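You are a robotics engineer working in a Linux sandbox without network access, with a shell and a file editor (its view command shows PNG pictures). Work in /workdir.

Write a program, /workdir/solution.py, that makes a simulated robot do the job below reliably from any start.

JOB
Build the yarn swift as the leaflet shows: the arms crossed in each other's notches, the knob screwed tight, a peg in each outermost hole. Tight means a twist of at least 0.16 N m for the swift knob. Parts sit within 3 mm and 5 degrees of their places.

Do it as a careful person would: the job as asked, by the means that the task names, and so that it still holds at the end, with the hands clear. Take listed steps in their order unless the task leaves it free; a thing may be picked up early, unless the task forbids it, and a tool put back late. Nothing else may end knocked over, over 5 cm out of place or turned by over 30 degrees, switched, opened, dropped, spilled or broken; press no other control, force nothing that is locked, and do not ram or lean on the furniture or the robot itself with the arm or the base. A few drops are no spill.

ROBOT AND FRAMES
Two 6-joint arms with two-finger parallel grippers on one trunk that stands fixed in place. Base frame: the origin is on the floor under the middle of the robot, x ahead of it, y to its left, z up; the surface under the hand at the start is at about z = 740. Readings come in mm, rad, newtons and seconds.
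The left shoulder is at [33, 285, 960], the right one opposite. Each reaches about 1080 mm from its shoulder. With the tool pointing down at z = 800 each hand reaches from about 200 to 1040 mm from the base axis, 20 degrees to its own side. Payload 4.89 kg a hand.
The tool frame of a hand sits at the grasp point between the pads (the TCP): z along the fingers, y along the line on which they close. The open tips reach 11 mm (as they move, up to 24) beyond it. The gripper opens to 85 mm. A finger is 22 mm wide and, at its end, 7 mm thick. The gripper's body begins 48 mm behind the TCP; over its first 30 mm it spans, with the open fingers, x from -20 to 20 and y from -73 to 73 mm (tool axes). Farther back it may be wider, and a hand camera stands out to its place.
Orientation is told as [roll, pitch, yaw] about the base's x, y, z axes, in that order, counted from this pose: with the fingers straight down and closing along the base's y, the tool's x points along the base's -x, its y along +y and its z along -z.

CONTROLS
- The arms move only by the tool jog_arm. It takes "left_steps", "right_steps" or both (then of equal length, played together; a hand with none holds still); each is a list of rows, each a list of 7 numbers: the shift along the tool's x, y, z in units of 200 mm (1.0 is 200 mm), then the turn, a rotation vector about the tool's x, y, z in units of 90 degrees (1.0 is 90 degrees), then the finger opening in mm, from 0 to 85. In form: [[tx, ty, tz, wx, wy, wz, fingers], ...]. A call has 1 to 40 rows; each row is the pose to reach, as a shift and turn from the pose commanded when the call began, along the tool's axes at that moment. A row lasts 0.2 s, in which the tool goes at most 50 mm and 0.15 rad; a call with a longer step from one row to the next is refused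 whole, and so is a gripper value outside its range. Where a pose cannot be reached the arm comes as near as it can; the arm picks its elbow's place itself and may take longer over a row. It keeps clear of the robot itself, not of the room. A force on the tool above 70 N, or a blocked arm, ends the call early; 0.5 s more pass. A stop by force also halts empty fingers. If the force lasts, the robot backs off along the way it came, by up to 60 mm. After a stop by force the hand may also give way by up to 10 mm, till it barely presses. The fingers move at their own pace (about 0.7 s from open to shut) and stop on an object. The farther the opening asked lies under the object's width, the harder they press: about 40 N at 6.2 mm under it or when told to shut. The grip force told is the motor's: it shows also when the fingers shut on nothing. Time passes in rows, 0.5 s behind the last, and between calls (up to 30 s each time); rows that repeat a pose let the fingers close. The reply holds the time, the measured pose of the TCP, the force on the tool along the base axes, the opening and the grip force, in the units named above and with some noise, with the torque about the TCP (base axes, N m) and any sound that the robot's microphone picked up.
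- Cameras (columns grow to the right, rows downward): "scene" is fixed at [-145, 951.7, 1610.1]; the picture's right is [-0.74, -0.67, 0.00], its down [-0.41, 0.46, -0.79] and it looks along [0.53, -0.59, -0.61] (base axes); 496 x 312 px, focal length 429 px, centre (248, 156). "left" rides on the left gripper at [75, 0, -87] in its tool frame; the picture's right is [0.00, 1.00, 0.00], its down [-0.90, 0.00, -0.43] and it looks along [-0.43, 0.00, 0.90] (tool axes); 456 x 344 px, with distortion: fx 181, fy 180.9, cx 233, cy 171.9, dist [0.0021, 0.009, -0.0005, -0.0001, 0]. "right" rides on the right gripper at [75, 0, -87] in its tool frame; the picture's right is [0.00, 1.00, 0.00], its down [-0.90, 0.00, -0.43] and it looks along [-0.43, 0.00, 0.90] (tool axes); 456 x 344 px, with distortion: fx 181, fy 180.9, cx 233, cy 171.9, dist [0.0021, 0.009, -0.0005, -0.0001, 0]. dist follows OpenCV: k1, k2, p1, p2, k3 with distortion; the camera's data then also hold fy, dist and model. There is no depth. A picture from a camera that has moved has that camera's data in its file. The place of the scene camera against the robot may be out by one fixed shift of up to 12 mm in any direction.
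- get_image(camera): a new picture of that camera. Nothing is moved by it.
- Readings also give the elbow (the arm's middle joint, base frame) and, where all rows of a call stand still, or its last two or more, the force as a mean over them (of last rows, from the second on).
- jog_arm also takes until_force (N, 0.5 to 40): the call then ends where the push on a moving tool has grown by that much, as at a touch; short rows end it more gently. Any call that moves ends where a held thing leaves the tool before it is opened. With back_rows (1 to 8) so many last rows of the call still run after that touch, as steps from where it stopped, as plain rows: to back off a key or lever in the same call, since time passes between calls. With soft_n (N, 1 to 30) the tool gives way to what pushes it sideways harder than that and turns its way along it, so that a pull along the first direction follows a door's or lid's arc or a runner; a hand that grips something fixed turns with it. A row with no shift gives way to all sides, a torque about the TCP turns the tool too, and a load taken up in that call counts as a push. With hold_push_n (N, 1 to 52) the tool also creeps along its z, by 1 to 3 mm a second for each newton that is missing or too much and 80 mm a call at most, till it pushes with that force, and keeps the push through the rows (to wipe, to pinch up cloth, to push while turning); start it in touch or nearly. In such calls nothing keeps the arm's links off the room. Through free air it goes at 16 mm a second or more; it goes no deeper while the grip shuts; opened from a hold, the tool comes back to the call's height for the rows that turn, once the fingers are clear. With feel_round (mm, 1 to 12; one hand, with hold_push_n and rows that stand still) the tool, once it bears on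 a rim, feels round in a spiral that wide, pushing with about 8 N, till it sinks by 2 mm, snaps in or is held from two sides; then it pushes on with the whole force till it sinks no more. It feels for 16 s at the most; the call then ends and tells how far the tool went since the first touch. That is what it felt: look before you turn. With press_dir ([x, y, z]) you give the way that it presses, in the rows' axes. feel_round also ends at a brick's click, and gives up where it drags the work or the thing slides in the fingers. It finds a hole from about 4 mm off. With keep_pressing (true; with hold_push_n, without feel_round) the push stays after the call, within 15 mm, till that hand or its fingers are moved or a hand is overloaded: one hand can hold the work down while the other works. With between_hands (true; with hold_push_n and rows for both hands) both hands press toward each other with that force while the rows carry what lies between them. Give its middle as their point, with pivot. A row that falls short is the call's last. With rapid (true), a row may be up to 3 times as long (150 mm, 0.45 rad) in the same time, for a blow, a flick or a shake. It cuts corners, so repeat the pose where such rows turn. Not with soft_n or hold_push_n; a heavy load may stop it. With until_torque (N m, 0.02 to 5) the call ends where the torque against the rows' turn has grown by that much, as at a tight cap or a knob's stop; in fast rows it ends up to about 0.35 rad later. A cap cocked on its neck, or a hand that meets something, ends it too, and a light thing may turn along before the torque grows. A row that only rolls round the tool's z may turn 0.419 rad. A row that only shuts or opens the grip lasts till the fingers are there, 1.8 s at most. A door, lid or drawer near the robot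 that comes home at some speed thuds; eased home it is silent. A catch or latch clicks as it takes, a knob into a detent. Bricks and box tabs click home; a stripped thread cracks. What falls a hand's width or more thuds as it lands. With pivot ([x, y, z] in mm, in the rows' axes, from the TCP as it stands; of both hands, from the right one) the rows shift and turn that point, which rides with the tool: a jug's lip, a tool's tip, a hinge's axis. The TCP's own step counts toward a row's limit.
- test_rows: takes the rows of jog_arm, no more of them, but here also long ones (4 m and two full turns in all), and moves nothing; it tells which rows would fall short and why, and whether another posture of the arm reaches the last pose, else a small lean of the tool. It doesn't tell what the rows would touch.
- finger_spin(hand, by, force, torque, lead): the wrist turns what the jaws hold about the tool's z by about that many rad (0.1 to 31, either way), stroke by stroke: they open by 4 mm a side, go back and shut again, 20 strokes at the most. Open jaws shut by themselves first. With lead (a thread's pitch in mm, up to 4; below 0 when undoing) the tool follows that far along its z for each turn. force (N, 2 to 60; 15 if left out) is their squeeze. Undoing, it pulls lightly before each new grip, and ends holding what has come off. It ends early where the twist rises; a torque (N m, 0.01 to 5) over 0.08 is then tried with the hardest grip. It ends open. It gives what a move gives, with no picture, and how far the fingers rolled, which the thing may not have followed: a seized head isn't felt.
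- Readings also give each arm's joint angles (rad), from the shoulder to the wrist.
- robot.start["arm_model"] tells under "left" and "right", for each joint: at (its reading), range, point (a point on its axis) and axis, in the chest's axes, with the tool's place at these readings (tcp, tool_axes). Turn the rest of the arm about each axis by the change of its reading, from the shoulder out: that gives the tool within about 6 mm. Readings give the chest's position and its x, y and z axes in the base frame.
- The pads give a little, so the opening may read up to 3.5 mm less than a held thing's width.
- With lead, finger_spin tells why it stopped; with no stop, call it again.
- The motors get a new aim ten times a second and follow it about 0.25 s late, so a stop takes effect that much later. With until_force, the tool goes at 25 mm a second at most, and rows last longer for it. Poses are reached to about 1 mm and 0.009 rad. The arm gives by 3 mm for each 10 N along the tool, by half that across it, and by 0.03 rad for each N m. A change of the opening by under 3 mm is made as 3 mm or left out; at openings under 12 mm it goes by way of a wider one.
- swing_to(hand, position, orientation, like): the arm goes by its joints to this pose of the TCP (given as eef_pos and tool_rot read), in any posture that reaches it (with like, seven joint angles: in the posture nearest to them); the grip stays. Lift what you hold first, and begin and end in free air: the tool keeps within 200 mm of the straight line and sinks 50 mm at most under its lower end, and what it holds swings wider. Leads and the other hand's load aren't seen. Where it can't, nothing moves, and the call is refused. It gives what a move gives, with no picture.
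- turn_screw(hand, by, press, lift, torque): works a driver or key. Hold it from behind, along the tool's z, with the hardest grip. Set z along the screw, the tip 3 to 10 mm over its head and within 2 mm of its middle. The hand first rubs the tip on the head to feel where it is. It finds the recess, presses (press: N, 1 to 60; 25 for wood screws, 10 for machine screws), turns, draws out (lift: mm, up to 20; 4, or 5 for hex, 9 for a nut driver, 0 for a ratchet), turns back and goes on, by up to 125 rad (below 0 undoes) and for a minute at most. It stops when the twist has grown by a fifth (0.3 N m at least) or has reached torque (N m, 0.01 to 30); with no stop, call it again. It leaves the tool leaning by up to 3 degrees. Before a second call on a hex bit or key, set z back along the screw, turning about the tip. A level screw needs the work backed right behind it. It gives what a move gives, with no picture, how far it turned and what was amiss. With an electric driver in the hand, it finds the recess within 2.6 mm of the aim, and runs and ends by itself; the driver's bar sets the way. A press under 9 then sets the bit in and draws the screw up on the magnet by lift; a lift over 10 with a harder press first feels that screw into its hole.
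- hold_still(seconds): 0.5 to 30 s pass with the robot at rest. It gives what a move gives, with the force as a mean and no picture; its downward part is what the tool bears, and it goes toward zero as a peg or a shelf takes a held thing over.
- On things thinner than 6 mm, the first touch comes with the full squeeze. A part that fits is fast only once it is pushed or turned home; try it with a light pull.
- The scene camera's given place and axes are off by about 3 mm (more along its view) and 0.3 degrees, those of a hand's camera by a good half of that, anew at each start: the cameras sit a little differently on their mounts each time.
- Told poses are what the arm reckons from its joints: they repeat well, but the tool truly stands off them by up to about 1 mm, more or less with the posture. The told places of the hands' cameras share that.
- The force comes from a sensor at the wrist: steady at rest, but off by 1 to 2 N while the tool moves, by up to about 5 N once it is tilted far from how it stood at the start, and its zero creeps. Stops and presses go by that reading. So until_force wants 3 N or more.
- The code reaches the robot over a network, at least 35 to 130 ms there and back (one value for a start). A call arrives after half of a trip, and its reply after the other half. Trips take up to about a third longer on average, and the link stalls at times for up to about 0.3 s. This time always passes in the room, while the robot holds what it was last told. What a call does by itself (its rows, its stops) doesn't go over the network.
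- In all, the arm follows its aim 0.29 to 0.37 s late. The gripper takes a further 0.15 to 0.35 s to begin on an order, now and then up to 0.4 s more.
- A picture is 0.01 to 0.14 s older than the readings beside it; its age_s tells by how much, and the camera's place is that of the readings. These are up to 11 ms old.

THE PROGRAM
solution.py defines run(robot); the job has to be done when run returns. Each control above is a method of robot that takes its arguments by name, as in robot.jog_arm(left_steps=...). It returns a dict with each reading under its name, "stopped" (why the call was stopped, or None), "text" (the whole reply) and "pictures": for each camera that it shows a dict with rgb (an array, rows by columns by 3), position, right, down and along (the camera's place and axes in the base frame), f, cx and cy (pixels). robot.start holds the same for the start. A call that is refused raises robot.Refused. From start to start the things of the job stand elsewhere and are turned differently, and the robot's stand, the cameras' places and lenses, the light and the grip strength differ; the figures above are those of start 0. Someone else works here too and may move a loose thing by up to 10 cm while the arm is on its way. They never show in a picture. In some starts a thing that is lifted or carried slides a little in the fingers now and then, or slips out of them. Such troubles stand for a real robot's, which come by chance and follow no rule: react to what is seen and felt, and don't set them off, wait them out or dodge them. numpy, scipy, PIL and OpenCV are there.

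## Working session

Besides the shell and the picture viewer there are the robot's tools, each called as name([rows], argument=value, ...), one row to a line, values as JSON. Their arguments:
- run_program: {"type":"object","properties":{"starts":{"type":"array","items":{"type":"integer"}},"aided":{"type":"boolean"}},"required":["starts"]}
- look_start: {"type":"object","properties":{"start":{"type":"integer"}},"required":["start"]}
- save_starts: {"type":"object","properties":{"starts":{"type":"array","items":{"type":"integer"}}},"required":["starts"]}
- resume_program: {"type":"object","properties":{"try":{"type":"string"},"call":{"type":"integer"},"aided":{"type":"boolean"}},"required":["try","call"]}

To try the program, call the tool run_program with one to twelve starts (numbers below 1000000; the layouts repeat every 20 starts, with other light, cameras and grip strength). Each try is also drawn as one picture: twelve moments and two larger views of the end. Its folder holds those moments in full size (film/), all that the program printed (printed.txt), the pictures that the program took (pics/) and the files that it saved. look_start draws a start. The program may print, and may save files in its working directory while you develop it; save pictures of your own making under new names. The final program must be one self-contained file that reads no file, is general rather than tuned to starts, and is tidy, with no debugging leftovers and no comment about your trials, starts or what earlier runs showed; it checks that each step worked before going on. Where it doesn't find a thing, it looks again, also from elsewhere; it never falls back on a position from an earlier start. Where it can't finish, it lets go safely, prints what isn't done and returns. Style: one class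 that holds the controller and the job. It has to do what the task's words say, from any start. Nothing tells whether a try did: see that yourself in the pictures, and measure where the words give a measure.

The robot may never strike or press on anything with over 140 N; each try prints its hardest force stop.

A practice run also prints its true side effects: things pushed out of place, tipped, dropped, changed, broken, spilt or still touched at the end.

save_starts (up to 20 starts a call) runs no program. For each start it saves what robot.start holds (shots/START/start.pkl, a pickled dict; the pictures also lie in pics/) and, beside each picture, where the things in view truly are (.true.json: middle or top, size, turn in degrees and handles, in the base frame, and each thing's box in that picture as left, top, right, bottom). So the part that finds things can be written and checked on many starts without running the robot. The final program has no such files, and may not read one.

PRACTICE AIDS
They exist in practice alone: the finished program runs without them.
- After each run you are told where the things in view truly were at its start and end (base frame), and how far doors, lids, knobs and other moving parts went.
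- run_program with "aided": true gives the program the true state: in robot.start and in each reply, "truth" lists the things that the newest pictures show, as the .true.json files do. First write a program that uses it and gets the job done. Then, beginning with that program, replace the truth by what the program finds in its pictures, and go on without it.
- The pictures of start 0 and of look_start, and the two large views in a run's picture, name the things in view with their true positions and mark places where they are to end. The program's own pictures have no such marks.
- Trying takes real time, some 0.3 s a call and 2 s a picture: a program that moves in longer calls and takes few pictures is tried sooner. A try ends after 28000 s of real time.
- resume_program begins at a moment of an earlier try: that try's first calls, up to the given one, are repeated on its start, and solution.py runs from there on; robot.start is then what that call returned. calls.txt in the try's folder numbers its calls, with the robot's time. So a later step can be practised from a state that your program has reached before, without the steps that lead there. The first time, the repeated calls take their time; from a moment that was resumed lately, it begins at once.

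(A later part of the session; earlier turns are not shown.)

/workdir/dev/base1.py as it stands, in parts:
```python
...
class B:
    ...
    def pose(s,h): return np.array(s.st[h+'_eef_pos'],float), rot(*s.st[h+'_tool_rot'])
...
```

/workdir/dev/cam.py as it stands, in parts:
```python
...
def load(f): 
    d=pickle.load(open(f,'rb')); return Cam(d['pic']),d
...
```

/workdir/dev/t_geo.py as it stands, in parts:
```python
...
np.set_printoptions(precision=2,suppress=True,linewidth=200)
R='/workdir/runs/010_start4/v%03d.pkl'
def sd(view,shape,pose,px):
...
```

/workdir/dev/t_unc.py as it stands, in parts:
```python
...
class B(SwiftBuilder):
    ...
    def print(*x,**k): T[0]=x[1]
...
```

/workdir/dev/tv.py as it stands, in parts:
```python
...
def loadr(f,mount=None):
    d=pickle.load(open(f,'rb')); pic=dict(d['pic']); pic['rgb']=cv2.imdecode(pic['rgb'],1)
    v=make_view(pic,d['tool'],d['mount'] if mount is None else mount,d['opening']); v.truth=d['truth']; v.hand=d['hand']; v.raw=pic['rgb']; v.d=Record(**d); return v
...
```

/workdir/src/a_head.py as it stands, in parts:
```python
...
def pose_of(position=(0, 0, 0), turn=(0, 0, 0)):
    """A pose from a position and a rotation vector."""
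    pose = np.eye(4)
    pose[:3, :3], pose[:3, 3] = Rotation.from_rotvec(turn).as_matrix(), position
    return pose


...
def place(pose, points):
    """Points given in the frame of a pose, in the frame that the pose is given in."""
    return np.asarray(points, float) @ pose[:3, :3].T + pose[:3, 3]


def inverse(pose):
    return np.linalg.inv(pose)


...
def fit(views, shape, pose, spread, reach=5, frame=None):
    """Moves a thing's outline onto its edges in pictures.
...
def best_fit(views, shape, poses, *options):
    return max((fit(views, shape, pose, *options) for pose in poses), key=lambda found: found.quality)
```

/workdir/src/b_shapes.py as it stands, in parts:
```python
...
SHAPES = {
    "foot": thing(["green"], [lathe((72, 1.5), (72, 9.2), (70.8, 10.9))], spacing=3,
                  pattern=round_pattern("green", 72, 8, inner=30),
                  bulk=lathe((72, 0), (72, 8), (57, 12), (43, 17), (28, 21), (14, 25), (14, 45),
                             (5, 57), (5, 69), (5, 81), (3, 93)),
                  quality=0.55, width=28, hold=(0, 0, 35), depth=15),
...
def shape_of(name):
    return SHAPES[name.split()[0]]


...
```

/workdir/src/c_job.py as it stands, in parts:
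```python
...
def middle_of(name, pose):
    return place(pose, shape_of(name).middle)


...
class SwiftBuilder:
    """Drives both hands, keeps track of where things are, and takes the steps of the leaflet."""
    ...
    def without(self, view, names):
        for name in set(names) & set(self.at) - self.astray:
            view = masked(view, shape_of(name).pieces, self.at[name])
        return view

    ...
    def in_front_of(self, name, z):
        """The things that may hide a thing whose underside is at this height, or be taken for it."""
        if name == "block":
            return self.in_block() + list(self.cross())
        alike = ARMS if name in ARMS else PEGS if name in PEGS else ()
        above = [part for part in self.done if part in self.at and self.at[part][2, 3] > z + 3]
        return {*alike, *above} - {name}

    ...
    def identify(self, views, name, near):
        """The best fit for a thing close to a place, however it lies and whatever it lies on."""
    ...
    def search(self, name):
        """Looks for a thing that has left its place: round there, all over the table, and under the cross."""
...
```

View /workdir/dev/a.png

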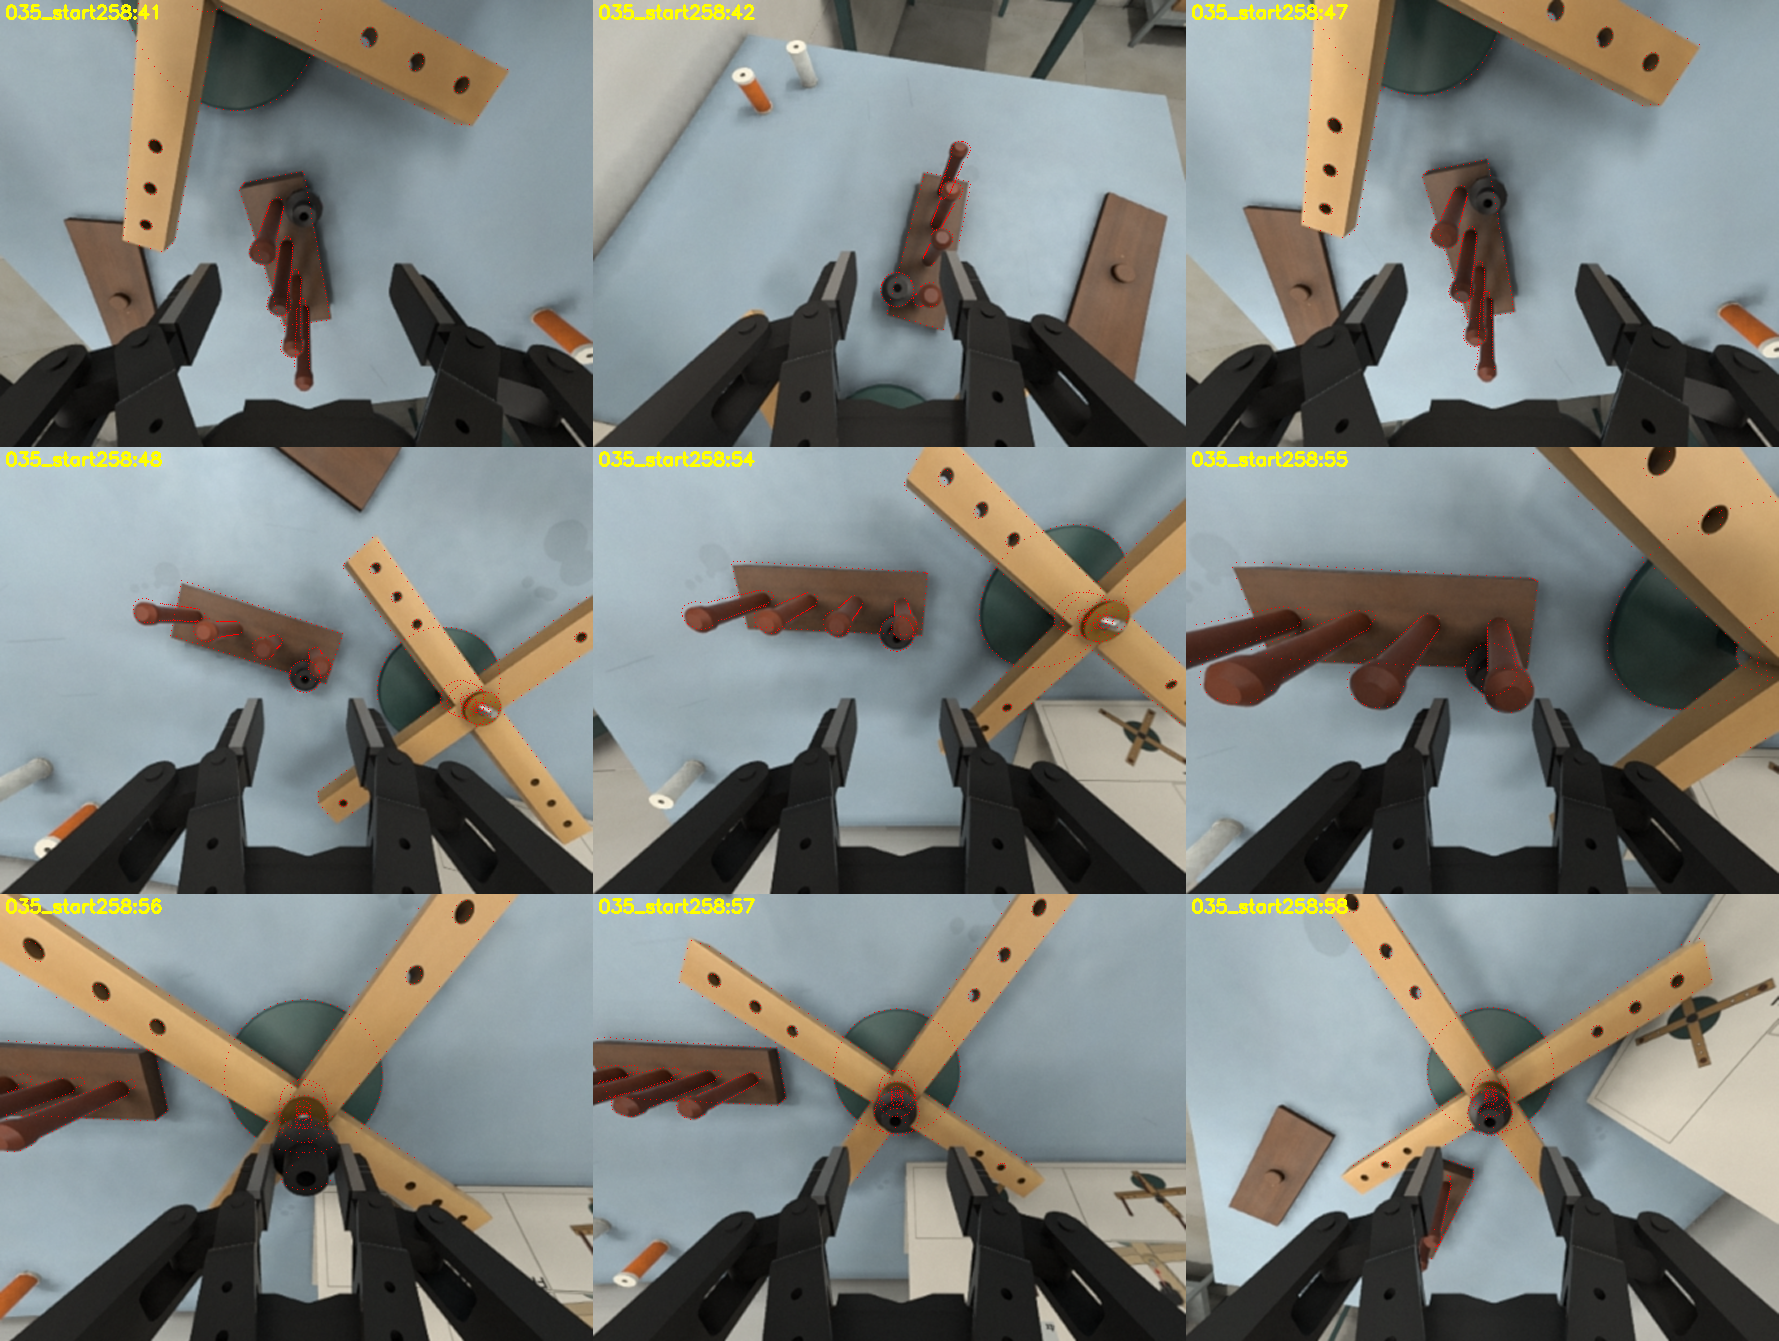

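```bash
cd /workdir; cat dev/tv.py; echo ------; cat dev/t_marg.py; echo -----; cat dev/hook.py; ls dev
```

```text
import sys,pickle,glob,numpy as np,cv2
exec(open('/workdir/src/a_head.py').read())
import os
exec(open('/workdir/src/b_shapes.py').read()); exec(open('/workdir/src/c_job.py').read())
def toolpose(st,h):
    P=np.eye(4); P[:3,:3]=Rotation.from_euler('xyz',st[h+'_tool_rot']).as_matrix(); P[:3,3]=st[h+'_eef_pos']; return P@DOWN
def loadv(f):
    d=pickle.load(open(f,'rb')); pic=d['pic']; st=d['st']; C=camera_pose(pic)
    h=min(('left','right'),key=lambda h:np.linalg.norm(C[:3,3]-st[h+'_eef_pos']))
    T=toolpose(st,h); v=make_view(pic,T,inverse(T)@C,st[h+'_opening']); v.truth=d['truth']; v.hand=h; v.raw=pic['rgb']; return v
def overlay(v,items,S=4,box=None,edges=True):
    im=cv2.resize(v.raw,None,fx=S,fy=S,interpolation=cv2.INTER_CUBIC); allp=[]
    for shape,pose in items:
        e=find_edges(v,shape,pose,2); pts,px,n=outline(v,shape,pose); allp.append(px)
        for p,q,w in zip(px,e.pixels,e.weight):
            cv2.circle(im,tuple(np.round((p+.5)*S-.5).astype(int).tolist()),1,(255,0,0),-1)
            if edges and w>.3: cv2.circle(im,tuple(np.round((q+.5)*S-.5).astype(int).tolist()),1,(0,255,0),-1)
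    if box:
        c=(np.vstack(allp).min(0)+np.vstack(allp).max(0))/2*S if len(np.vstack(allp)) else np.array([900,700])
        im=cv2.getRectSubPix(im,(box,box),(float(round(c[0])),float(round(c[1]))))
    return im
def sheet(ims,cols,f='/workdir/dev/a.png'):
    ims=list(ims)
    while len(ims)%cols: ims.append(ims[0]*0)
    cv2.imwrite(f,np.vstack([np.hstack(ims[i:i+cols]) for i in range(0,len(ims),cols)])[...,::-1])
def loadr(f,mount=None):
    d=pickle.load(open(f,'rb')); pic=dict(d['pic']); pic['rgb']=cv2.imdecode(pic['rgb'],1)
    v=make_view(pic,d['tool'],d['mount'] if mount is None else mount,d['opening']); v.truth=d['truth']; v.hand=d['hand']; v.raw=pic['rgb']; v.d=Record(**d); return v
def loadp(f,told,mount):
    d=pickle.load(open(f,'rb')); pic=d['pic']; st=d['st']; C=camera_pose(pic)
    h=min(('left','right'),key=lambda h:np.linalg.norm(C[:3,3]-st[h+'_eef_pos']))
    v=make_view(pic,C@inverse(told),mount,st[h+'_opening']); v.truth=d['truth']; v.hand=h; v.raw=pic['rgb']; return v
------
import sys,glob,re,collections,numpy as np
Q=collections.defaultdict(list)
for pat in sys.argv[1:]:
  for f in sorted(glob.glob(f'/workdir/runs/{pat}*/log.txt')):
    run=f.split('/')[-2]; step=''
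    for l in open(f):
        l=re.sub(r'v\d+[lr]c\d+ ','',l).strip()
        if l.startswith('--'): step=l.split()[1]
        m=re.match(r'(\w+)( \d)? (measured|seen|sits|identified) .* ([\d.]+)$',l)
        if m: Q[m.group(1)+' '+m.group(3)].append((float(m.group(4)),run))
        m=re.match(r'(\w+)( \d)? in hand \[.*?\] ([\d.]+) .* ([\d.]+)$',l)
        if m: Q[m.group(1)+' in hand'].append((max(float(m.group(3)),float(m.group(4))),run))
        m=re.match(r'in hole .* ([\d.]+)$',l)
        if m: Q['in hole'].append((float(m.group(1)),run))
        m=re.match(r'short (\S+)',l)
        if m: Q['short '+step].append((-float(m.group(1)),run))
for k in sorted(Q):
    v=sorted(Q[k]); print(k.ljust(18),len(v),'med',np.median([a for a,_ in v]),[(a,r[-3:]) for a,r in v[:6]])
-----


# ======== dev hooks
import pickle as _pk, traceback as _tb
_DROP = globals().get('_DROP', None)
class _Dev(SwiftBuilder):
    n = 0
    def look(self, hand):
        r = self.robot.get_image(camera=hand); picture = r["pictures"][hand]
        tool = self.measured(hand)
        _Dev.n += 1
        pic = dict(picture); pic['rgb'] = cv2.imencode('.png', picture['rgb'])[1]
        who = '/'.join(f.name for f in _tb.extract_stack()[:-1] if f.name in dir(SwiftBuilder) and f.name not in ('build', 'do'))
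        _pk.dump(dict(pic=pic, tool=tool, mount=self.mount[hand], told=self.told_mount[hand], hand=hand, opening=self.reading[hand + '_opening'], truth=r.get('truth'),
                      at=dict(self.at), load=self.load[hand] and dict(vars(self.load[hand])), done=list(self.done), who=who, t=self.reading['t'], aim=self.aim[hand],
                      astray=set(self.astray), table=self.table, holes=self.holes, direction=self.direction), open(f'v{_Dev.n:03d}.pkl', 'wb'))
        print(f'v{_Dev.n}{hand[0]}c{self.robot.calls}', end=' ')
        return make_view(picture, tool, self.mount[hand], self.reading[hand + "_opening"])
    def next_step(self):
        s = super().next_step()
        return None if s == self.robot.plan.get('until') else s
    def do(self, step, again):
        _pk.dump({k: v for k, v in vars(self).items() if k not in ('robot', 'reading')}, open(f's{self.robot.calls:03d}_{step.replace(" ", "")}.pkl', 'wb'))
        print('--', step, 't', self.reading['t'], 'call', self.robot.calls)
        if step == 'tightening' and self.robot.plan.get('skip'):
            holes = [(carrier, side) for carrier in ARMS for side in (-1, 1)]
            self.holes = dict(zip(PEGS, holes)); self.done.add(step); return
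        super().do(step, again)
class _Rob:
    def __init__(self, r):
        self._r = r; self.calls = 0; self.start = r.start; self.Refused = r.Refused
        self.rng = np.random.default_rng(int(abs(r.start['pictures']['left']['rgb'][::7, ::7].astype(int).sum())) if 'left' in (r.start.get('pictures') or {}) else 0)
        self.plan = _DROP(self.rng) if _DROP else {}
    def __getattr__(self, k):
        f = getattr(self._r, k)
        def g(**kw):
            self.calls += 1
            for h in HANDS:
                load = self.b.load[h]
                if k == 'jog_arm' and load and self.plan.get(load.name) and h + '_steps' in kw and len(kw[h + '_steps']) > 5 and 'until_force' not in kw:
                    rows = kw[h + '_steps']; at = max(2, int(self.plan.pop(load.name) * len(rows)))
                    kw[h + '_steps'] = [r[:6] + [load.width + 8 if i >= at else r[6]] for i, r in enumerate(rows[:at + 4])]
                    print('  DROP', load.name, at, len(rows))
                    out = f(**kw); out['stopped'] = 'left the tool'; return out
            out = f(**kw)
            if k != 'test_rows' and (out.get('stopped') and 'until_force' not in kw or 'heard' in out['text'] or 'short' in out['text']):
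                print('  !!', self.calls, k, 't', out.get('t'), [l[:150] for l in out['text'].split('\n') if not l.startswith(('left_', 'right_', 't:', 'chest', 'left joints', 'right joints', 'truth', 'strokes', 'fingers'))])
            return out
        return g
def run(robot):
    import io, contextlib
    with open('log.txt', 'w', buffering=1) as f, contextlib.redirect_stdout(f):
        r = _Rob(robot)
        if globals().get('_STATE'):
            b = _Dev.__new__(_Dev); vars(b).update(_pk.loads(_STATE)); b.robot, b.reading = r, r.start
            b.aim = {h: b.measured(h) for h in HANDS}
        else: b = _Dev(r)
        r.b = b
        try: b.build()
        except Exception: _tb.print_exc(file=f)
        print('END t', b.reading['t'], len(b.done))
    L = open('log.txt').readlines()
    print(' | '.join(l[l.index('SETBACK') + 8:].strip() for l in L if 'SETBACK' in l)[:500], ''.join(l for l in L[-2:] if 'END' in l or 'Error' in l or 'Stopped' in l)[-250:])
a.png
a_head_022.py
a_head_028.py
a_head_030.py
a_head_032.py
a_head_034.py
b.png
b_shapes_022.py
b_shapes_028.py
b_shapes_030.py
b_shapes_032.py
b_shapes_034.py
base0.py
base1.py
c.png
c_job_014.py
c_job_022.py
c_job_028.py
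c_job_030.py
c_job_032.py
c_job_034.py
c_job_v1.py
c_job_v2.py
cam.py
col.py
e1.py
e2.py
e3.py
e4.py
e5.py
e6.py
e7.py
e8.py
ed.py
hook.py
m1.png
mont.py
o1.txt
o2.txt
sol_025.py
state.sh
strip.py
sv
t_acc.py
t_arm.py
t_board.py
t_brass.py
t_cal.py
t_err.py
t_fit.py
t_geo.py
t_h3.py
t_hand.py
t_hand2.py
t_ident.py
t_map.py
t_marg.py
t_meas.py
t_mount.py
t_peg.py
t_pegs.py
t_plan.py
t_room.py
t_short.py
t_show.py
t_show2.py
t_stock.py
t_survey.py
t_trouble.py
t_unc.py
t_v.py
t_x.py
tab.py
tv.py
v0.py
```

```bash
cd /workdir; cat dev/t_ident.py; grep -h "identified" runs/0[23]*/log.txt | sed 's/.*[0-9] \([a-z]*\( [0-9]\)\?\) identified.* \([0-9.]*\)$/\1 \3/' | awk '{k=$1; q=$NF; n[k]++; if(q<0.8) l[k]=l[k]" "q} END{for(k in n) print k, n[k], l[k]}'
```

```text
import sys,time; exec(open('/workdir/dev/tv.py').read())
import re
for run in sys.argv[1:]:
    for l in open(f'/workdir/runs/{run}/log.txt'):
        m=re.search(r'(lower|upper) identified',l)
        if not m: continue
        name=m.group(1); ns=re.findall(r'v(\d+)[lr]c',l)
        vs=[loadr(f'/workdir/runs/{run}/v{int(n):03d}.pkl') for n in ns]; d=vs[-1].d
        b=SwiftBuilder.__new__(SwiftBuilder); b.at=d.at; b.done=set(d.done); b.astray=d.astray; b.table=d.table
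        near=d.aim[:2,3]
        if b.mounted_arms(): b.find_arm(vs[-1],'lower')
        print(run,l.strip()[-60:]); sh=shape_of(name); best={}
        t=time.time()
        f=b.identify(vs,name,near); print('  q',quarters_of(f.pose),round(time.time()-t))
        cl=[b.without(v,b.in_front_of(name,TABLE)) for v in vs]
        for k in range(4):
            P=f.pose@pose_of(sh.middle,(k*np.pi/2,0,0))@pose_of(-sh.middle); P=raised(P,TABLE-place(P,sh.bulk)[:,2].min())
            print('     ',quarters_of(P),round(fit(cl,sh,P,(4,4,4,0,0,.15),6).quality,2),end='')
        print()
        break
v131lc775 1  -0.08
v181lc1038 1  -0.06
v115lc699 1  -0.06
v83lc547 1  -0.11
v70lc484 1  -0.07
v211rc1171 1  -0.06
v208lc1157 1  -0.06
v137rc830 1  -0.1
block 1 
v71rc333 1  -0.05
v102rc637 1  -0.06
v165lc943 1  -0.06
v82lc605 1  -0.06
v55rc359 1  -0.12
washer 119  0.22 0.31 0.27 0.23 0.09 0.26 0.77 0.78
v134rc789 1  -0.03
v99lc623 1  -0.06
v140rc842 1  -0.11
lower 149  0.74 0.74 0.74 0.73 0.75 0.75 0.75 0.75 0.75 0.74 0.75 0.75 0.74 0.74 0.75 0.75 0.79 0.75 0.75 0.74 0.75 0.75 0.75 0.75 0.74 0.75 0.75 0.75 0.75 0.75 0.76 0.79 0.79 0.76 0.75 0.78 0.78 0.76 0.77 0.77 0.77 0.77 0.78 0.76 0.77 0.78 0.78 0.77 0.77 0.75 0.79 0.77 0.77 0.78 0.77 0.77 0.77 0.76 0.76 0.77 0.78 0.77 0.76 0.76 0.77 0.77 0.77 0.78 0.77 0.77 0.78 0.79 0.77 0.78 0.77
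v118rc713 1  -0.04
foot 32  0.06
v47lc161 1  -0.16
v107lc706 1  -0.05
bush 56  0.76 0.16 0.33 0.29 0.2 0.74 0.76 0.76 0.76 0.77 0.77 0.77 0.77 0.76 0.77 0.77 0.34 0.78 0.76 0.77 0.76 0.76 0.75 0.76 0.76 0.75 0.77 0.76 0.76 0.76 0.77 0.77 0.76 0.75 0.76 0.76 0.76 0.77 0.05 0.04 0.76 0.77 0.77 0.77 0.78 0.76
v57rc422 1  -0.04
v214rc1183 1  -0.13
v134lc816 1  -0.05
upper 213  0.79 0.79 0.72 0.71 0.71 0.7 0.72 0.71 0.72 0.71 0.72 0.73 0.71 0.7 0.73 0.71 0.71 0.72 0.73 0.72 0.72 0.73 0.71 0.72 0.73 0.72 0.72 0.69 0.69 0.71 0.73 0.72 0.71 0.71 0.69 0.72 0.72 0.7 0.72 0.71 0.71 0.69 0.71 0.72 0.72 0.72 0.72 0.72 0.72 0.71 0.72 0.72 0.29 0.44 0.4 0.24 0.67 0.26 0.25 0.25 0.26 0.25 0.27 0.21 0.28 0.17 0.26 0.29 0.25 0.29 0.31 0.24 0.24 0.22 0.2 0.18 0.2 0.2 0.24 0.26 0.27 0.27 0.27 0.29 0.28 0.25 0.23 0.19 0.21 0.2 0.2 0.2 0.25 0.23 0.26 0.28 0.26 0.29 0.29 0.26 0.23 0.2 0.2 0.78 0.79
v88rc631 1  -0.12
knob 145  0.11 0.22 0.71 0.67 0.77 0.27 0.46 0.35 0.18 0.26 0.28 0.28 0.42 0.19 0.11 0.25 0.2 0.28 0.18 0.32 0.28 0.44 0.23 0.49 0.25 0.2 0.55 0.11 0.16 0.28 0.28 0.29 0.36 0.23 0.36 0.23 0.34 0.58 0.59 0.61
v86rc561 1  -0.05
v70lc366 1  -0.01
peg 102  0.39 0.19 0.37 0.31 0.39 0.38 0.43 0.65
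v54lc408 1  -0.07
v64rc315 1  -0.08
```

```bash
cd /workdir; cat > dev/t_id2.py <<'E'
import sys,time; exec(open('/workdir/dev/tv.py').read())
import re,io,contextlib
for run in sys.argv[2:]:
    for l in open(f'{run}/log.txt'):
        m=re.search(r'(%s)( \d)? identified.* ([\d.]+)$'%sys.argv[1],l)
        if not m or not 0.4<float(m.group(3))<0.9: continue
        name=m.group(1)+(m.group(2) or ''); ns=re.findall(r'v(\d+)[lr]c',l)
        if not ns: continue
        vs=[loadr(f'{run}/v{int(n):03d}.pkl') for n in ns]; d=vs[-1].d
        b=SwiftBuilder.__new__(SwiftBuilder); b.at=d.at; b.done=set(d.done); b.astray=d.astray; b.table=d.table; b.wall=2000
        near=d.aim[:2,3]; sh=shape_of(name)
        t=time.time()
        with contextlib.redirect_stdout(io.StringIO()): f=b.identify(vs,name,near)
        t1=time.time()-t
        tr=[x for x in (vs[-1].truth or []) if name.split()[0] in str(x.get('name'))]
        print(run[5:],ns,np.round(middle_of(name,f.pose)),np.round(f.pose[:3,2],2),round(f.quality,2),round(t1,1),[x.get('middle') or x.get('top') for x in tr][:1])
        cl=[b.without(v,b.in_front_of(name,place(f.pose,sh.bulk)[:,2].min())) for v in vs]
        out=[]
        for g in sorted(b.fits,key=lambda g:-g.quality)[:8]:
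            h=fit(cl,sh,g.pose,(4,4,4,.15,.15,.15),6); out.append((round(g.quality,2),round(h.quality,2),round(h.pose[2,2],1)))
        print('     ',[tuple(map(float,o)) for o in out])
E
python3 dev/t_id2.py knob runs/02[5-9]* runs/03* 2>&1 | tail -60
```

```text
025_start113 ['58', '59', '60'] [587. -40. 759.] [-0.9   0.42 -0.14] 0.85 6.5 [None]
      [(0.85, 0.92, -0.1), (0.85, 0.93, -0.2), (0.85, 0.92, -0.1), (0.84, 0.93, -0.2), (0.83, 0.92, -0.1), (0.81, 0.92, -0.2), (0.8, 0.93, -0.2), (0.77, 0.92, -0.1)]
025_start113 ['110', '111', '112'] [586. -39. 757.] [-0.89  0.45 -0.  ] 0.87 5.3 [None]
      [(0.87, 0.89, -0.0), (0.85, 0.97, -0.1), (0.85, 0.88, 0.0), (0.8, 0.86, -0.0), (0.75, 0.98, -0.1), (0.74, 0.85, -0.0), (0.74, 0.88, 0.0), (0.73, 0.75, -0.1)]
025_start113 ['122', '123', '124'] [586. -39. 757.] [-0.89  0.46 -0.  ] 0.88 5.5 [None]
      [(0.88, 0.91, -0.0), (0.86, 0.86, 0.0), (0.83, 0.9, -0.0), (0.8, 0.9, -0.0), (0.78, 0.88, -0.0), (0.77, 0.9, -0.0), (0.77, 0.76, 0.0), (0.76, 0.78, -0.0)]
025_start113 ['146', '147', '148'] [586. -39. 757.] [-0.89  0.45 -0.  ] 0.87 5.1 [None]
      [(0.87, 0.88, -0.0), (0.85, 0.91, -0.0), (0.8, 0.86, -0.0), (0.74, 0.8, 0.0), (0.74, 0.8, 0.0), (0.72, 0.89, -0.0), (0.7, 0.69, -0.0), (0.66, 0.88, -0.0)]
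025_start113 ['170', '171', '172'] [586. -40. 756.] [-0.91  0.41  0.05] 0.87 5.3 [None]
      [(0.87, 0.89, -0.0), (0.87, 0.89, -0.0), (0.85, 0.98, -0.1), (0.85, 0.87, -0.0), (0.77, 0.96, -0.1), (0.77, 0.66, 0.4), (0.74, 0.87, -0.0), (0.72, 0.72, -0.1)]
025_start113 ['328', '329', '330'] [586. -39. 757.] [-0.9   0.44 -0.  ] 0.91 5.1 [None]
      [(0.91, 0.88, -0.0), (0.9, 0.91, -0.0), (0.87, 0.89, -0.0), (0.85, 0.89, -0.0), (0.78, 0.87, -0.0), (0.75, 0.72, 0.5), (0.74, 0.89, -0.0), (0.71, 0.92, -0.0)]
025_start115 ['87', '88', '89'] [383. -70. 758.] [-0.96 -0.27 -0.11] 0.86 5.9 [None]
      [(0.86, 0.91, -0.1), (0.83, 0.91, -0.1), (0.83, 0.91, -0.1), (0.82, 0.91, -0.1), (0.82, 0.91, -0.1), (0.81, 0.91, -0.1), (0.79, 0.9, -0.1), (0.78, 0.9, -0.1)]
Traceback (most recent call last):
  File "/workdir/dev/t_id2.py", line 4, in <module>
    for l in open(f'{run}/log.txt'):
             ~~~~^^^^^^^^^^^^^^^^^^
FileNotFoundError: [Errno 2] No such file or directory: 'runs/028_start0/log.txt'
```

```bash
cd /workdir; python3 dev/t_id2.py knob $(dirname $(ls runs/02[6-9]*/log.txt runs/03*/log.txt)) 2>&1 | tail -40; echo; python3 dev/t_id2.py 'peg|washer' $(dirname $(ls runs/02[6-9]*/log.txt runs/03*/log.txt)) 2>&1 | tail -40
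```

```text
029_start62 ['59', '60', '61'] [ 597. -388.  768.] [ 0.  0. -1.] 0.7 6.2 [None]
      [(0.7, 0.61, -1.0), (0.68, 0.66, 1.0), (0.67, 0.72, 0.9), (0.66, 0.73, 1.0), (0.65, 0.68, 1.0), (0.64, 0.71, 0.9), (0.64, 0.64, -1.0), (0.64, 0.69, 0.9)]
029_start78 ['59', '60', '61'] [ 697. -387.  755.] [-0.  0. -1.] 0.68 6.1 [None]
      [(0.68, 0.67, -1.0), (0.68, 0.66, -1.0), (0.66, 0.72, -1.0), (0.64, 0.74, -1.0), (0.63, 0.71, -1.0), (0.63, 0.74, -1.0), (0.46, 0.69, 1.0), (0.46, 0.7, 1.0)]
029_start78 ['66', '67', '68'] [ 697. -387.  754.] [-0.  0. -1.] 0.78 6.0 [None]
      [(0.78, 0.79, -1.0), (0.76, 0.78, -1.0), (0.75, 0.77, -1.0), (0.72, 0.78, -1.0), (0.71, 0.78, -1.0), (0.68, 0.77, -1.0), (0.55, 0.77, 1.0), (0.53, 0.76, 1.0)]
029_start78 ['73', '74', '75'] [ 697. -388.  755.] [-0.  0. -1.] 0.86 6.1 [None]
      [(0.86, 0.81, -1.0), (0.85, 0.82, -1.0), (0.84, 0.81, -1.0), (0.74, 0.85, -1.0), (0.74, 0.85, -1.0), (0.72, 0.85, -1.0), (0.61, 0.8, 1.0), (0.6, 0.8, 1.0)]
029_start78 ['80', '81', '82'] [ 697. -387.  755.] [-0. -0. -1.] 0.89 6.3 [None]
      [(0.89, 0.88, -1.0), (0.88, 0.88, -1.0), (0.86, 0.88, -1.0), (0.81, 0.88, -1.0), (0.75, 0.88, -1.0), (0.65, 0.82, -1.0), (0.64, 0.89, 1.0), (0.63, 0.89, 1.0)]
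030_start113 ['73', '74', '75'] [ 513. -113.  775.] [-1.    0.01 -0.  ] 0.47 5.5 [None]
      [(0.47, 0.46, -0.1), (0.42, 0.46, 0.1), (0.42, 0.42, 0.1), (0.4, 0.47, -0.1), (0.4, 0.47, -0.1), (0.4, 0.32, -0.1), (0.39, 0.44, 0.1), (0.39, 0.44, 0.1)]
030_start113 ['148', '149', '150'] [521. -93. 762.] [0.99 0.15 0.07] 0.49 5.8 [None]
      [(0.49, 0.58, 0.1), (0.44, 0.59, 0.1), (0.38, 0.16, 0.0), (0.33, 0.32, -0.0), (0.32, 0.36, 0.4), (0.3, 0.36, 0.4), (0.3, 0.13, -0.0), (0.29, 0.38, 0.5)]
030_start113 ['153', '154', '155'] [520. -82. 757.] [-1.   -0.03 -0.  ] 0.49 5.6 [None]
      [(0.49, 0.51, -0.0), (0.49, 0.52, 0.1), (0.45, 0.49, 0.0), (0.44, 0.45, -1.0), (0.41, 0.39, -0.0), (0.4, 0.53, 0.1), (0.4, 0.4, -1.0), (0.39, 0.4, 1.0)]
030_start113 ['170', '171', '172'] [521. -90. 753.] [0.99 0.12 0.1 ] 0.56 5.2 [None]
      [(0.56, 0.61, 0.1), (0.55, 0.65, 0.1), (0.55, 0.62, 0.1), (0.53, 0.49, -1.0), (0.46, 0.55, 0.1), (0.45, 0.51, -1.0), (0.44, 0.6, -0.1), (0.44, 0.43, -1.0)]
035_start240 ['52', '53', '54'] [546.  72. 830.] [ 0. -0.  1.] 0.82 6.1 [None]
      [(0.82, 0.77, 1.0), (0.79, 0.76, 1.0), (0.71, 0.76, 1.0), (0.7, 0.75, 1.0), (0.58, 0.61, 0.9), (0.55, 0.68, 0.9), (0.52, 0.69, 0.9), (0.52, 0.67, 0.7)]
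035_start240 ['58', '59', '60'] [546.  72. 830.] [-0.  0.  1.] 0.83 5.4 [None]
      [(0.83, 0.82, 1.0), (0.8, 0.8, 1.0), (0.76, 0.81, 1.0), (0.74, 0.82, 1.0), (0.55, 0.67, 0.8), (0.53, 0.62, 0.7), (0.51, 0.25, -0.0), (0.48, 0.66, 0.9)]
035_start258 ['39', '40', '41'] [ 681. -270.  767.] [-0.18 -0.05  0.98] 0.6 5.7 [None]
      [(0.6, 0.59, 1.0), (0.57, 0.59, 1.0), (0.55, 0.61, 0.9), (0.55, 0.63, -1.0), (0.55, 0.63, -1.0), (0.54, 0.6, 1.0), (0.54, 0.59, -1.0), (0.53, 0.59, 1.0)]
035_start258 ['45', '46', '47'] [ 680. -270.  767.] [-0.  0.  1.] 0.58 6.3 [None]
      [(0.58, 0.6, 1.0), (0.57, 0.63, -1.0), (0.56, 0.62, 1.0), (0.55, 0.61, 1.0), (0.54, 0.58, 1.0), (0.52, 0.59, 1.0), (0.52, 0.58, 0.9), (0.52, 0.56, -1.0)]
035_start258 ['51', '52', '53'] [ 681. -270.  767.] [-0. -0.  1.] 0.61 6.2 [None]
      [(0.61, 0.64, 1.0), (0.61, 0.62, -1.0), (0.59, 0.63, 1.0), (0.57, 0.62, 1.0), (0.57, 0.63, 1.0), (0.55, 0.61, 1.0), (0.54, 0.55, -1.0), (0.52, 0.62, 1.0)]

029_start66 ['46', '47', '48'] [392.  12. 749.] [-0.25 -0.28  0.93] 0.84 3.0 [None]
      [(0.84, 0.85, 0.9), (0.83, 0.87, 0.9), (0.82, 0.9, 0.9), (0.82, 0.86, 0.9), (0.81, 0.87, 0.9), (0.81, 0.87, 0.9), (0.39, 0.37, 0.5), (0.36, 0.88, 0.9)]
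029_start67 ['48', '49', '50'] [ 510. -190.  747.] [0.23 0.17 0.96] 0.87 3.0 [None]
      [(0.87, 0.93, 1.0), (0.86, 0.93, 1.0), (0.86, 0.92, 1.0), (0.83, 0.93, 1.0), (0.83, 0.93, 1.0), (0.82, 0.93, 1.0), (0.35, 0.72, 1.0), (0.35, 0.41, 0.4)]
029_start67 ['66', '67', '68'] [ 510. -190.  747.] [0.21 0.16 0.96] 0.88 2.8 [None]
      [(0.88, 0.94, 1.0), (0.88, 0.94, 1.0), (0.87, 0.94, 1.0), (0.86, 0.95, 1.0), (0.86, 0.94, 1.0), (0.85, 0.95, 1.0), (0.38, 0.53, 0.8), (0.34, 0.36, -0.2)]
029_start67 ['84', '85', '86'] [ 510. -190.  747.] [0.22 0.16 0.96] 0.87 3.0 [None]
      [(0.87, 0.93, 1.0), (0.87, 0.92, 1.0), (0.87, 0.94, 1.0), (0.85, 0.94, 1.0), (0.84, 0.94, 1.0), (0.83, 0.94, 1.0), (0.35, 0.74, 0.9), (0.34, 0.25, 0.1)]
029_start67 ['102', '103', '104'] [ 510. -190.  747.] [0.21 0.16 0.96] 0.87 3.0 [None]
      [(0.87, 0.94, 1.0), (0.87, 0.94, 1.0), (0.87, 0.94, 1.0), (0.85, 0.94, 1.0), (0.85, 0.94, 1.0), (0.85, 0.94, 1.0), (0.37, 0.46, 0.7), (0.35, 0.38, -0.2)]
029_start67 ['120', '121', '122'] [ 510. -190.  747.] [0.21 0.16 0.96] 0.87 3.1 [None]
      [(0.87, 0.94, 1.0), (0.87, 0.94, 1.0), (0.87, 0.95, 1.0), (0.85, 0.95, 1.0), (0.84, 0.94, 1.0), (0.84, 0.94, 1.0), (0.36, 0.39, 0.4), (0.34, 0.35, -0.2)]
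029_start67 ['138', '139', '140'] [ 510. -190.  746.] [0.21 0.16 0.97] 0.89 3.0 [None]
      [(0.89, 0.95, 1.0), (0.89, 0.95, 1.0), (0.89, 0.96, 1.0), (0.85, 0.95, 1.0), (0.84, 0.95, 1.0), (0.83, 0.95, 1.0), (0.32, 0.42, 0.4), (0.31, 0.36, 0.3)]
029_start67 ['156', '157', '158'] [ 510. -190.  747.] [0.21 0.16 0.96] 0.87 2.9 [None]
      [(0.87, 0.94, 1.0), (0.87, 0.93, 1.0), (0.87, 0.94, 1.0), (0.85, 0.94, 1.0), (0.84, 0.95, 1.0), (0.84, 0.94, 1.0), (0.38, 0.57, 0.9), (0.35, 0.74, 0.9)]
030_start123 ['39', '40', '41'] [535.   3. 807.] [ 0. -0.  1.] 0.78 3.2 [None]
      [(0.78, 0.79, 1.0), (0.76, 0.77, 1.0), (0.76, 0.78, 1.0), (0.71, 0.78, 1.0), (0.71, 0.78, 1.0), (0.71, 0.78, 1.0), (0.28, 0.29, 0.1), (0.27, 0.29, 0.0)]
030_start123 ['133', '134', '135'] [468.  76. 750.] [ 0.97 -0.25  0.02] 0.89 3.3 [None]
      [(0.89, 0.89, 0.0), (0.89, 0.89, 0.0), (0.89, 0.89, 0.0), (0.89, 0.89, 0.0), (0.89, 0.9, 0.0), (0.89, 0.89, 0.0), (0.89, 0.89, 0.0), (0.88, 0.89, 0.0)]
030_start125 ['37', '38', '39'] [551. -46. 749.] [-0.14 -0.39  0.91] 0.83 3.0 [None]
      [(0.83, 0.89, 0.9), (0.82, 0.89, 0.9), (0.82, 0.89, 0.9), (0.77, 0.88, 0.9), (0.75, 0.89, 0.9), (0.72, 0.89, 0.9), (0.37, 0.39, 0.4), (0.34, 0.36, -0.0)]
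030_start128 ['80', '81', '82'] [584. 147. 747.] [-0.06  1.    0.02] 0.82 3.5 [None]
      [(0.82, 0.81, 0.0), (0.81, 0.82, 0.0), (0.81, 0.82, 0.0), (0.81, 0.81, 0.0), (0.81, 0.81, 0.0), (0.81, 0.81, 0.0), (0.8, 0.82, 0.0), (0.8, 0.81, 0.0)]
030_start67 ['41', '42', '43'] [591.  12. 818.] [0. 0. 1.] 0.84 3.0 [None]
      [(0.84, 0.84, 1.0), (0.83, 0.82, 1.0), (0.82, 0.83, 1.0), (0.76, 0.83, 1.0), (0.76, 0.83, 1.0), (0.76, 0.83, 1.0), (0.34, 0.31, 0.1), (0.33, 0.31, 0.0)]
035_start250 ['41', '42', '43'] [568.  67. 818.] [-0. -0.  1.] 0.79 3.1 [None]
      [(0.79, 0.78, 1.0), (0.78, 0.8, 1.0), (0.78, 0.79, 1.0), (0.74, 0.77, 1.0), (0.71, 0.79, 1.0), (0.71, 0.78, 1.0), (0.32, 0.33, 0.0), (0.31, 0.29, -0.3)]
035_start250 ['95', '96', '97'] [615.  10. 759.] [-0.71  0.71  0.02] 0.43 2.9 [None]
      [(0.43, 0.42, 0.1), (0.42, 0.43, 0.0), (0.38, 0.4, 0.2), (0.37, 0.39, 0.0), (0.36, 0.35, -0.1), (0.36, 0.41, 0.2), (0.36, 0.35, -0.1), (0.36, 0.39, 0.2)]
035_start250 ['103', '104', '105'] [628. -20. 781.] [-0.79  0.13  0.6 ] 0.64 2.6 [None]
      [(0.64, 0.84, 0.6), (0.54, 0.7, -0.6), (0.53, 0.69, 0.6), (0.48, 0.69, -0.6), (0.46, 0.76, 0.6), (0.35, 0.38, 0.3), (0.35, 0.37, 0.2), (0.34, 0.37, 0.2)]
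035_start258 ['89', '90', '91'] [ 636. -228.  765.] [-0.19  0.91 -0.36] 0.88 2.9 [None]
      [(0.88, 0.94, -0.4), (0.87, 0.95, -0.4), (0.87, 0.93, -0.4), (0.87, 0.94, -0.4), (0.87, 0.93, -0.4), (0.87, 0.94, -0.4), (0.86, 0.93, -0.4), (0.76, 0.94, -0.4)]
```

```bash
cd /workdir; python3 dev/t_marg.py 029 030 031 032 033 034 035 | cut -c1-200
```

```text
block identified   1 med 1.0 [(1.0, '247')]
bush identified    21 med 0.76 [(0.04, '113'), (0.05, '113'), (0.75, 't67'), (0.76, '113'), (0.76, '114'), (0.76, '115')]
bush in hand       80 med 0.84 [(0.79, '166'), (0.8, '115'), (0.8, '142'), (0.81, 't66'), (0.81, '149'), (0.81, '150')]
bush sits          98 med 0.74 [(0.1, '115'), (0.13, 't66'), (0.14, 't67'), (0.15, 't62'), (0.16, '253'), (0.16, '253')]
foot identified    22 med 0.99 [(0.82, '259'), (0.97, '151'), (0.98, '166'), (0.98, '166'), (0.99, '151'), (0.99, '151')]
foot seen          1767 med 1.0 [(0.0, '115'), (0.0, 't62'), (0.0, 't66'), (0.0, 't66'), (0.0, 't79'), (0.0, '128')]
in hole            177 med 0.99 [(0.89, '240'), (0.92, '250'), (0.93, '129'), (0.94, 't79'), (0.94, '158'), (0.94, '178')]
knob identified    81 med 0.84 [(0.11, '113'), (0.11, '113'), (0.16, '113'), (0.18, '113'), (0.18, '113'), (0.19, '113')]
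knob in hand       54 med 1.0 [(0.6, '258'), (0.86, 't79'), (0.93, 't62'), (0.95, 't66'), (0.95, '121'), (0.95, '242')]
knob measured      19 med 0.97 [(0.3, '258'), (0.85, 't78'), (0.86, 't78'), (0.88, '121'), (0.9, 't78'), (0.93, 't78')]
knob sits          130 med 0.85 [(0.06, '124'), (0.07, '137'), (0.08, '114'), (0.09, '114'), (0.09, 't78'), (0.1, '116')]
lower identified   55 med 0.86 [(0.77, '154'), (0.81, '162'), (0.81, '166'), (0.81, '206'), (0.81, '218'), (0.81, '226')]
lower in hand      72 med 0.95 [(0.85, '143'), (0.87, '159'), (0.88, 't71'), (0.88, '113'), (0.88, '160'), (0.89, '146')]
lower seen         615 med 0.98 [(0.69, '198'), (0.69, '198'), (0.69, '198'), (0.69, '198'), (0.7, '198'), (0.7, '198')]
lower sits         120 med 0.91 [(0.03, '226'), (0.04, '145'), (0.04, '187'), (0.04, '198'), (0.05, '151'), (0.05, '166')]
peg identified     71 med 0.99 [(0.19, 't67'), (0.31, '250'), (0.37, '250'), (0.38, '250'), (0.39, 't67'), (0.39, '250')]
peg in hand        207 med 0.97 [(0.82, '258'), (0.82, '259'), (0.84, '141'), (0.85, '259'), (0.88, 't67'), (0.88, '242')]
peg measured       25 med 0.99 [(0.75, 't66'), (0.88, '129'), (0.92, '123'), (0.93, '258'), (0.94, '123'), (0.94, '240')]
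peg sits           205 med 0.98 [(0.02, 't78'), (0.02, 't79'), (0.02, '244'), (0.02, '248'), (0.03, '124'), (0.03, '128')]
short bush         80 med -0.5 [(-1.1, '258'), (-1.0, '259'), (-0.9, '124'), (-0.8, '123'), (-0.8, '152'), (-0.8, '222')]
short knob         54 med 0.05 [(-4.4, '242'), (-4.2, '146'), (-4.2, '146'), (-4.2, '242'), (-3.6, 't78'), (-3.1, 't66')]
short lower        71 med -0.1 [(-0.7, '123'), (-0.7, '129'), (-0.6, '124'), (-0.6, '147'), (-0.6, '150'), (-0.6, '160')]
short peg          189 med 0.9 [(-9.4, '247'), (-9.0, '247'), (-8.9, '140'), (-8.4, '115'), (-8.3, 't62'), (-7.4, '247')]
short upper        76 med -0.2 [(-1.4, '226'), (-1.1, '123'), (-0.9, '121'), (-0.8, '166'), (-0.7, '124'), (-0.7, '125')]
short washer       53 med -0.2 [(-14.0, '253'), (-13.9, '253'), (-1.2, '154'), (-1.1, '123'), (-1.1, '253'), (-1.1, '258')]
upper identified   198 med 0.73 [(0.17, '149'), (0.18, '149'), (0.19, '149'), (0.2, '149'), (0.2, '149'), (0.2, '149')]
upper in hand      76 med 0.94 [(0.87, '198'), (0.9, '141'), (0.9, '187'), (0.91, 't78'), (0.92, 't79'), (0.92, '199')]
upper measured     11 med 1.0 [(0.94, '167'), (0.95, '151'), (0.98, '207'), (0.99, '199'), (0.99, '199'), (1.0, 't67')]
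upper seen         714 med 0.98 [(0.77, '259'), (0.78, '259'), (0.8, '115'), (0.81, 't79'), (0.83, 't79'), (0.84, '250')]
upper sits         143 med 0.82 [(0.06, '149'), (0.06, '149'), (0.06, '226'), (0.07, '149'), (0.07, '149'), (0.07, '198')]
washer identified  38 med 0.925 [(0.09, '114'), (0.22, '114'), (0.23, '114'), (0.26, '114'), (0.27, '114'), (0.31, '114')]
washer in hand     53 med 0.7 [(0.56, '247'), (0.6, '137'), (0.62, '160'), (0.63, '250'), (0.64, '128'), (0.65, '142')]
washer measured    5 med 0.87 [(0.71, '125'), (0.86, 't66'), (0.87, '123'), (0.95, '246'), (0.98, '257')]
washer sits        103 med 0.26 [(0.14, 't66'), (0.14, '124'), (0.15, '114'), (0.15, '116'), (0.15, 't78'), (0.15, '246')]
```

```bash
cd /workdir; cat > dev/t_flip.py <<'E'
import sys,time; exec(open('/workdir/dev/tv.py').read())
import re
sh=SHAPES['knob']
for f in sorted(glob.glob('/workdir/runs/03[015]*/log.txt')):
    for l in open(f):
        m=re.search(r'v(\d+)[lr]c\d+ knob in hand',l)
        if not m: continue
        v=loadr(f.replace('log.txt','v%03d.pkl'%int(m.group(1)))); pose=v.tool@v.d.load['pose']; pads=v.tool@pose_of((0,0,15))
        a=fit([v],sh,pose,(0.8, 1, 3, 0.003, 0.015, 0.003), 3, pads)
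        out=[]
        for name,p in (('mid',pose@pose_of(sh.middle,(0,np.pi,0))@pose_of(-sh.middle)),('hold',pose@pose_of(sh.hold,(0,np.pi,0))@pose_of(-np.array(sh.hold)))):
            slides = [pads @ pose_of((x, 0, z), (0, lean, 0)) @ inverse(pads) @ p for x, z in ((0, 0), (-3, 0), (3, 0), (0, 5)) for lean in (0, -0.1, 0.1)]
            b=best_fit([v],sh,slides,(3, 1, 4, 0.06, 0.1, 0.01), 3, pads); c=fit([v],sh,p,(3, 1, 4, 0.06, 0.1, 0.01), 3, pads)
            out.append((name,round(b.quality,2),round(c.quality,2)))
        print(f.split('/')[-2],round(a.quality,2),out)
E
python3 dev/t_flip.py
```

```text
030_start121 0.93 [('mid', 0.42, 0.38), ('hold', 0.42, 0.4)]
030_start123 0.88 [('mid', 0.39, 0.37), ('hold', 0.42, 0.39)]
030_start124 1.0 [('mid', 0.69, 0.34), ('hold', 0.67, 0.49)]
030_start125 0.98 [('mid', 0.36, 0.36), ('hold', 0.55, 0.54)]
030_start128 1.0 [('mid', 0.61, 0.31), ('hold', 0.83, 0.48)]
030_start137 0.98 [('mid', 0.56, 0.14), ('hold', 0.84, 0.48)]
030_start67 0.89 [('mid', 0.43, 0.26), ('hold', 0.65, 0.65)]
030_start78 1.0 [('mid', 0.4, 0.36), ('hold', 0.45, 0.43)]
030_start78 0.98 [('mid', 0.4, 0.33), ('hold', 0.45, 0.45)]
031_start140 1.0 [('mid', 0.62, 0.38), ('hold', 0.81, 0.52)]
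031_start141 0.98 [('mid', 0.64, 0.31), ('hold', 0.8, 0.51)]
031_start142 1.0 [('mid', 0.7, 0.3), ('hold', 0.79, 0.46)]
031_start143 1.0 [('mid', 0.72, 0.34), ('hold', 0.81, 0.43)]
031_start152 0.99 [('mid', 0.7, 0.32), ('hold', 0.79, 0.52)]
031_start153 1.0 [('mid', 0.65, 0.42), ('hold', 0.93, 0.6)]
031_start154 1.0 [('mid', 0.68, 0.22), ('hold', 0.84, 0.49)]
031_start155 0.98 [('mid', 0.73, 0.32), ('hold', 0.82, 0.46)]
031_start156 0.99 [('mid', 0.61, 0.19), ('hold', 0.83, 0.49)]
031_start157 0.98 [('mid', 0.69, 0.36), ('hold', 0.93, 0.54)]
031_start158 1.0 [('mid', 0.65, 0.3), ('hold', 0.82, 0.53)]
031_start159 1.0 [('mid', 0.68, 0.28), ('hold', 1.0, 0.52)]
035_start240 1.0 [('mid', 0.65, 0.3), ('hold', 0.87, 0.48)]
035_start242 0.88 [('mid', 0.6, 0.27), ('hold', 0.76, 0.43)]
035_start242 0.92 [('mid', 0.63, 0.3), ('hold', 0.77, 0.45)]
035_start242 0.86 [('mid', 0.56, 0.27), ('hold', 0.71, 0.43)]
035_start244 1.0 [('mid', 0.63, 0.18), ('hold', 0.81, 0.46)]
035_start246 0.97 [('mid', 0.64, 0.18), ('hold', 0.81, 0.44)]
035_start247 0.94 [('mid', 0.54, 0.4), ('hold', 0.79, 0.46)]
035_start248 1.0 [('mid', 0.62, 0.14), ('hold', 0.88, 0.48)]
035_start250 0.97 [('mid', 0.67, 0.3), ('hold', 0.79, 0.52)]
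035_start253 1.0 [('mid', 0.65, 0.22), ('hold', 1.0, 0.62)]
035_start257 0.99 [('mid', 0.59, 0.21), ('hold', 0.81, 0.5)]
035_start258 0.29 [('mid', 0.53, 0.47), ('hold', 0.93, 0.69)]
035_start258 0.86 [('mid', 0.39, 0.25), ('hold', 0.52, 0.52)]
035_start259 1.0 [('mid', 0.69, 0.36), ('hold', 1.0, 0.66)]
```

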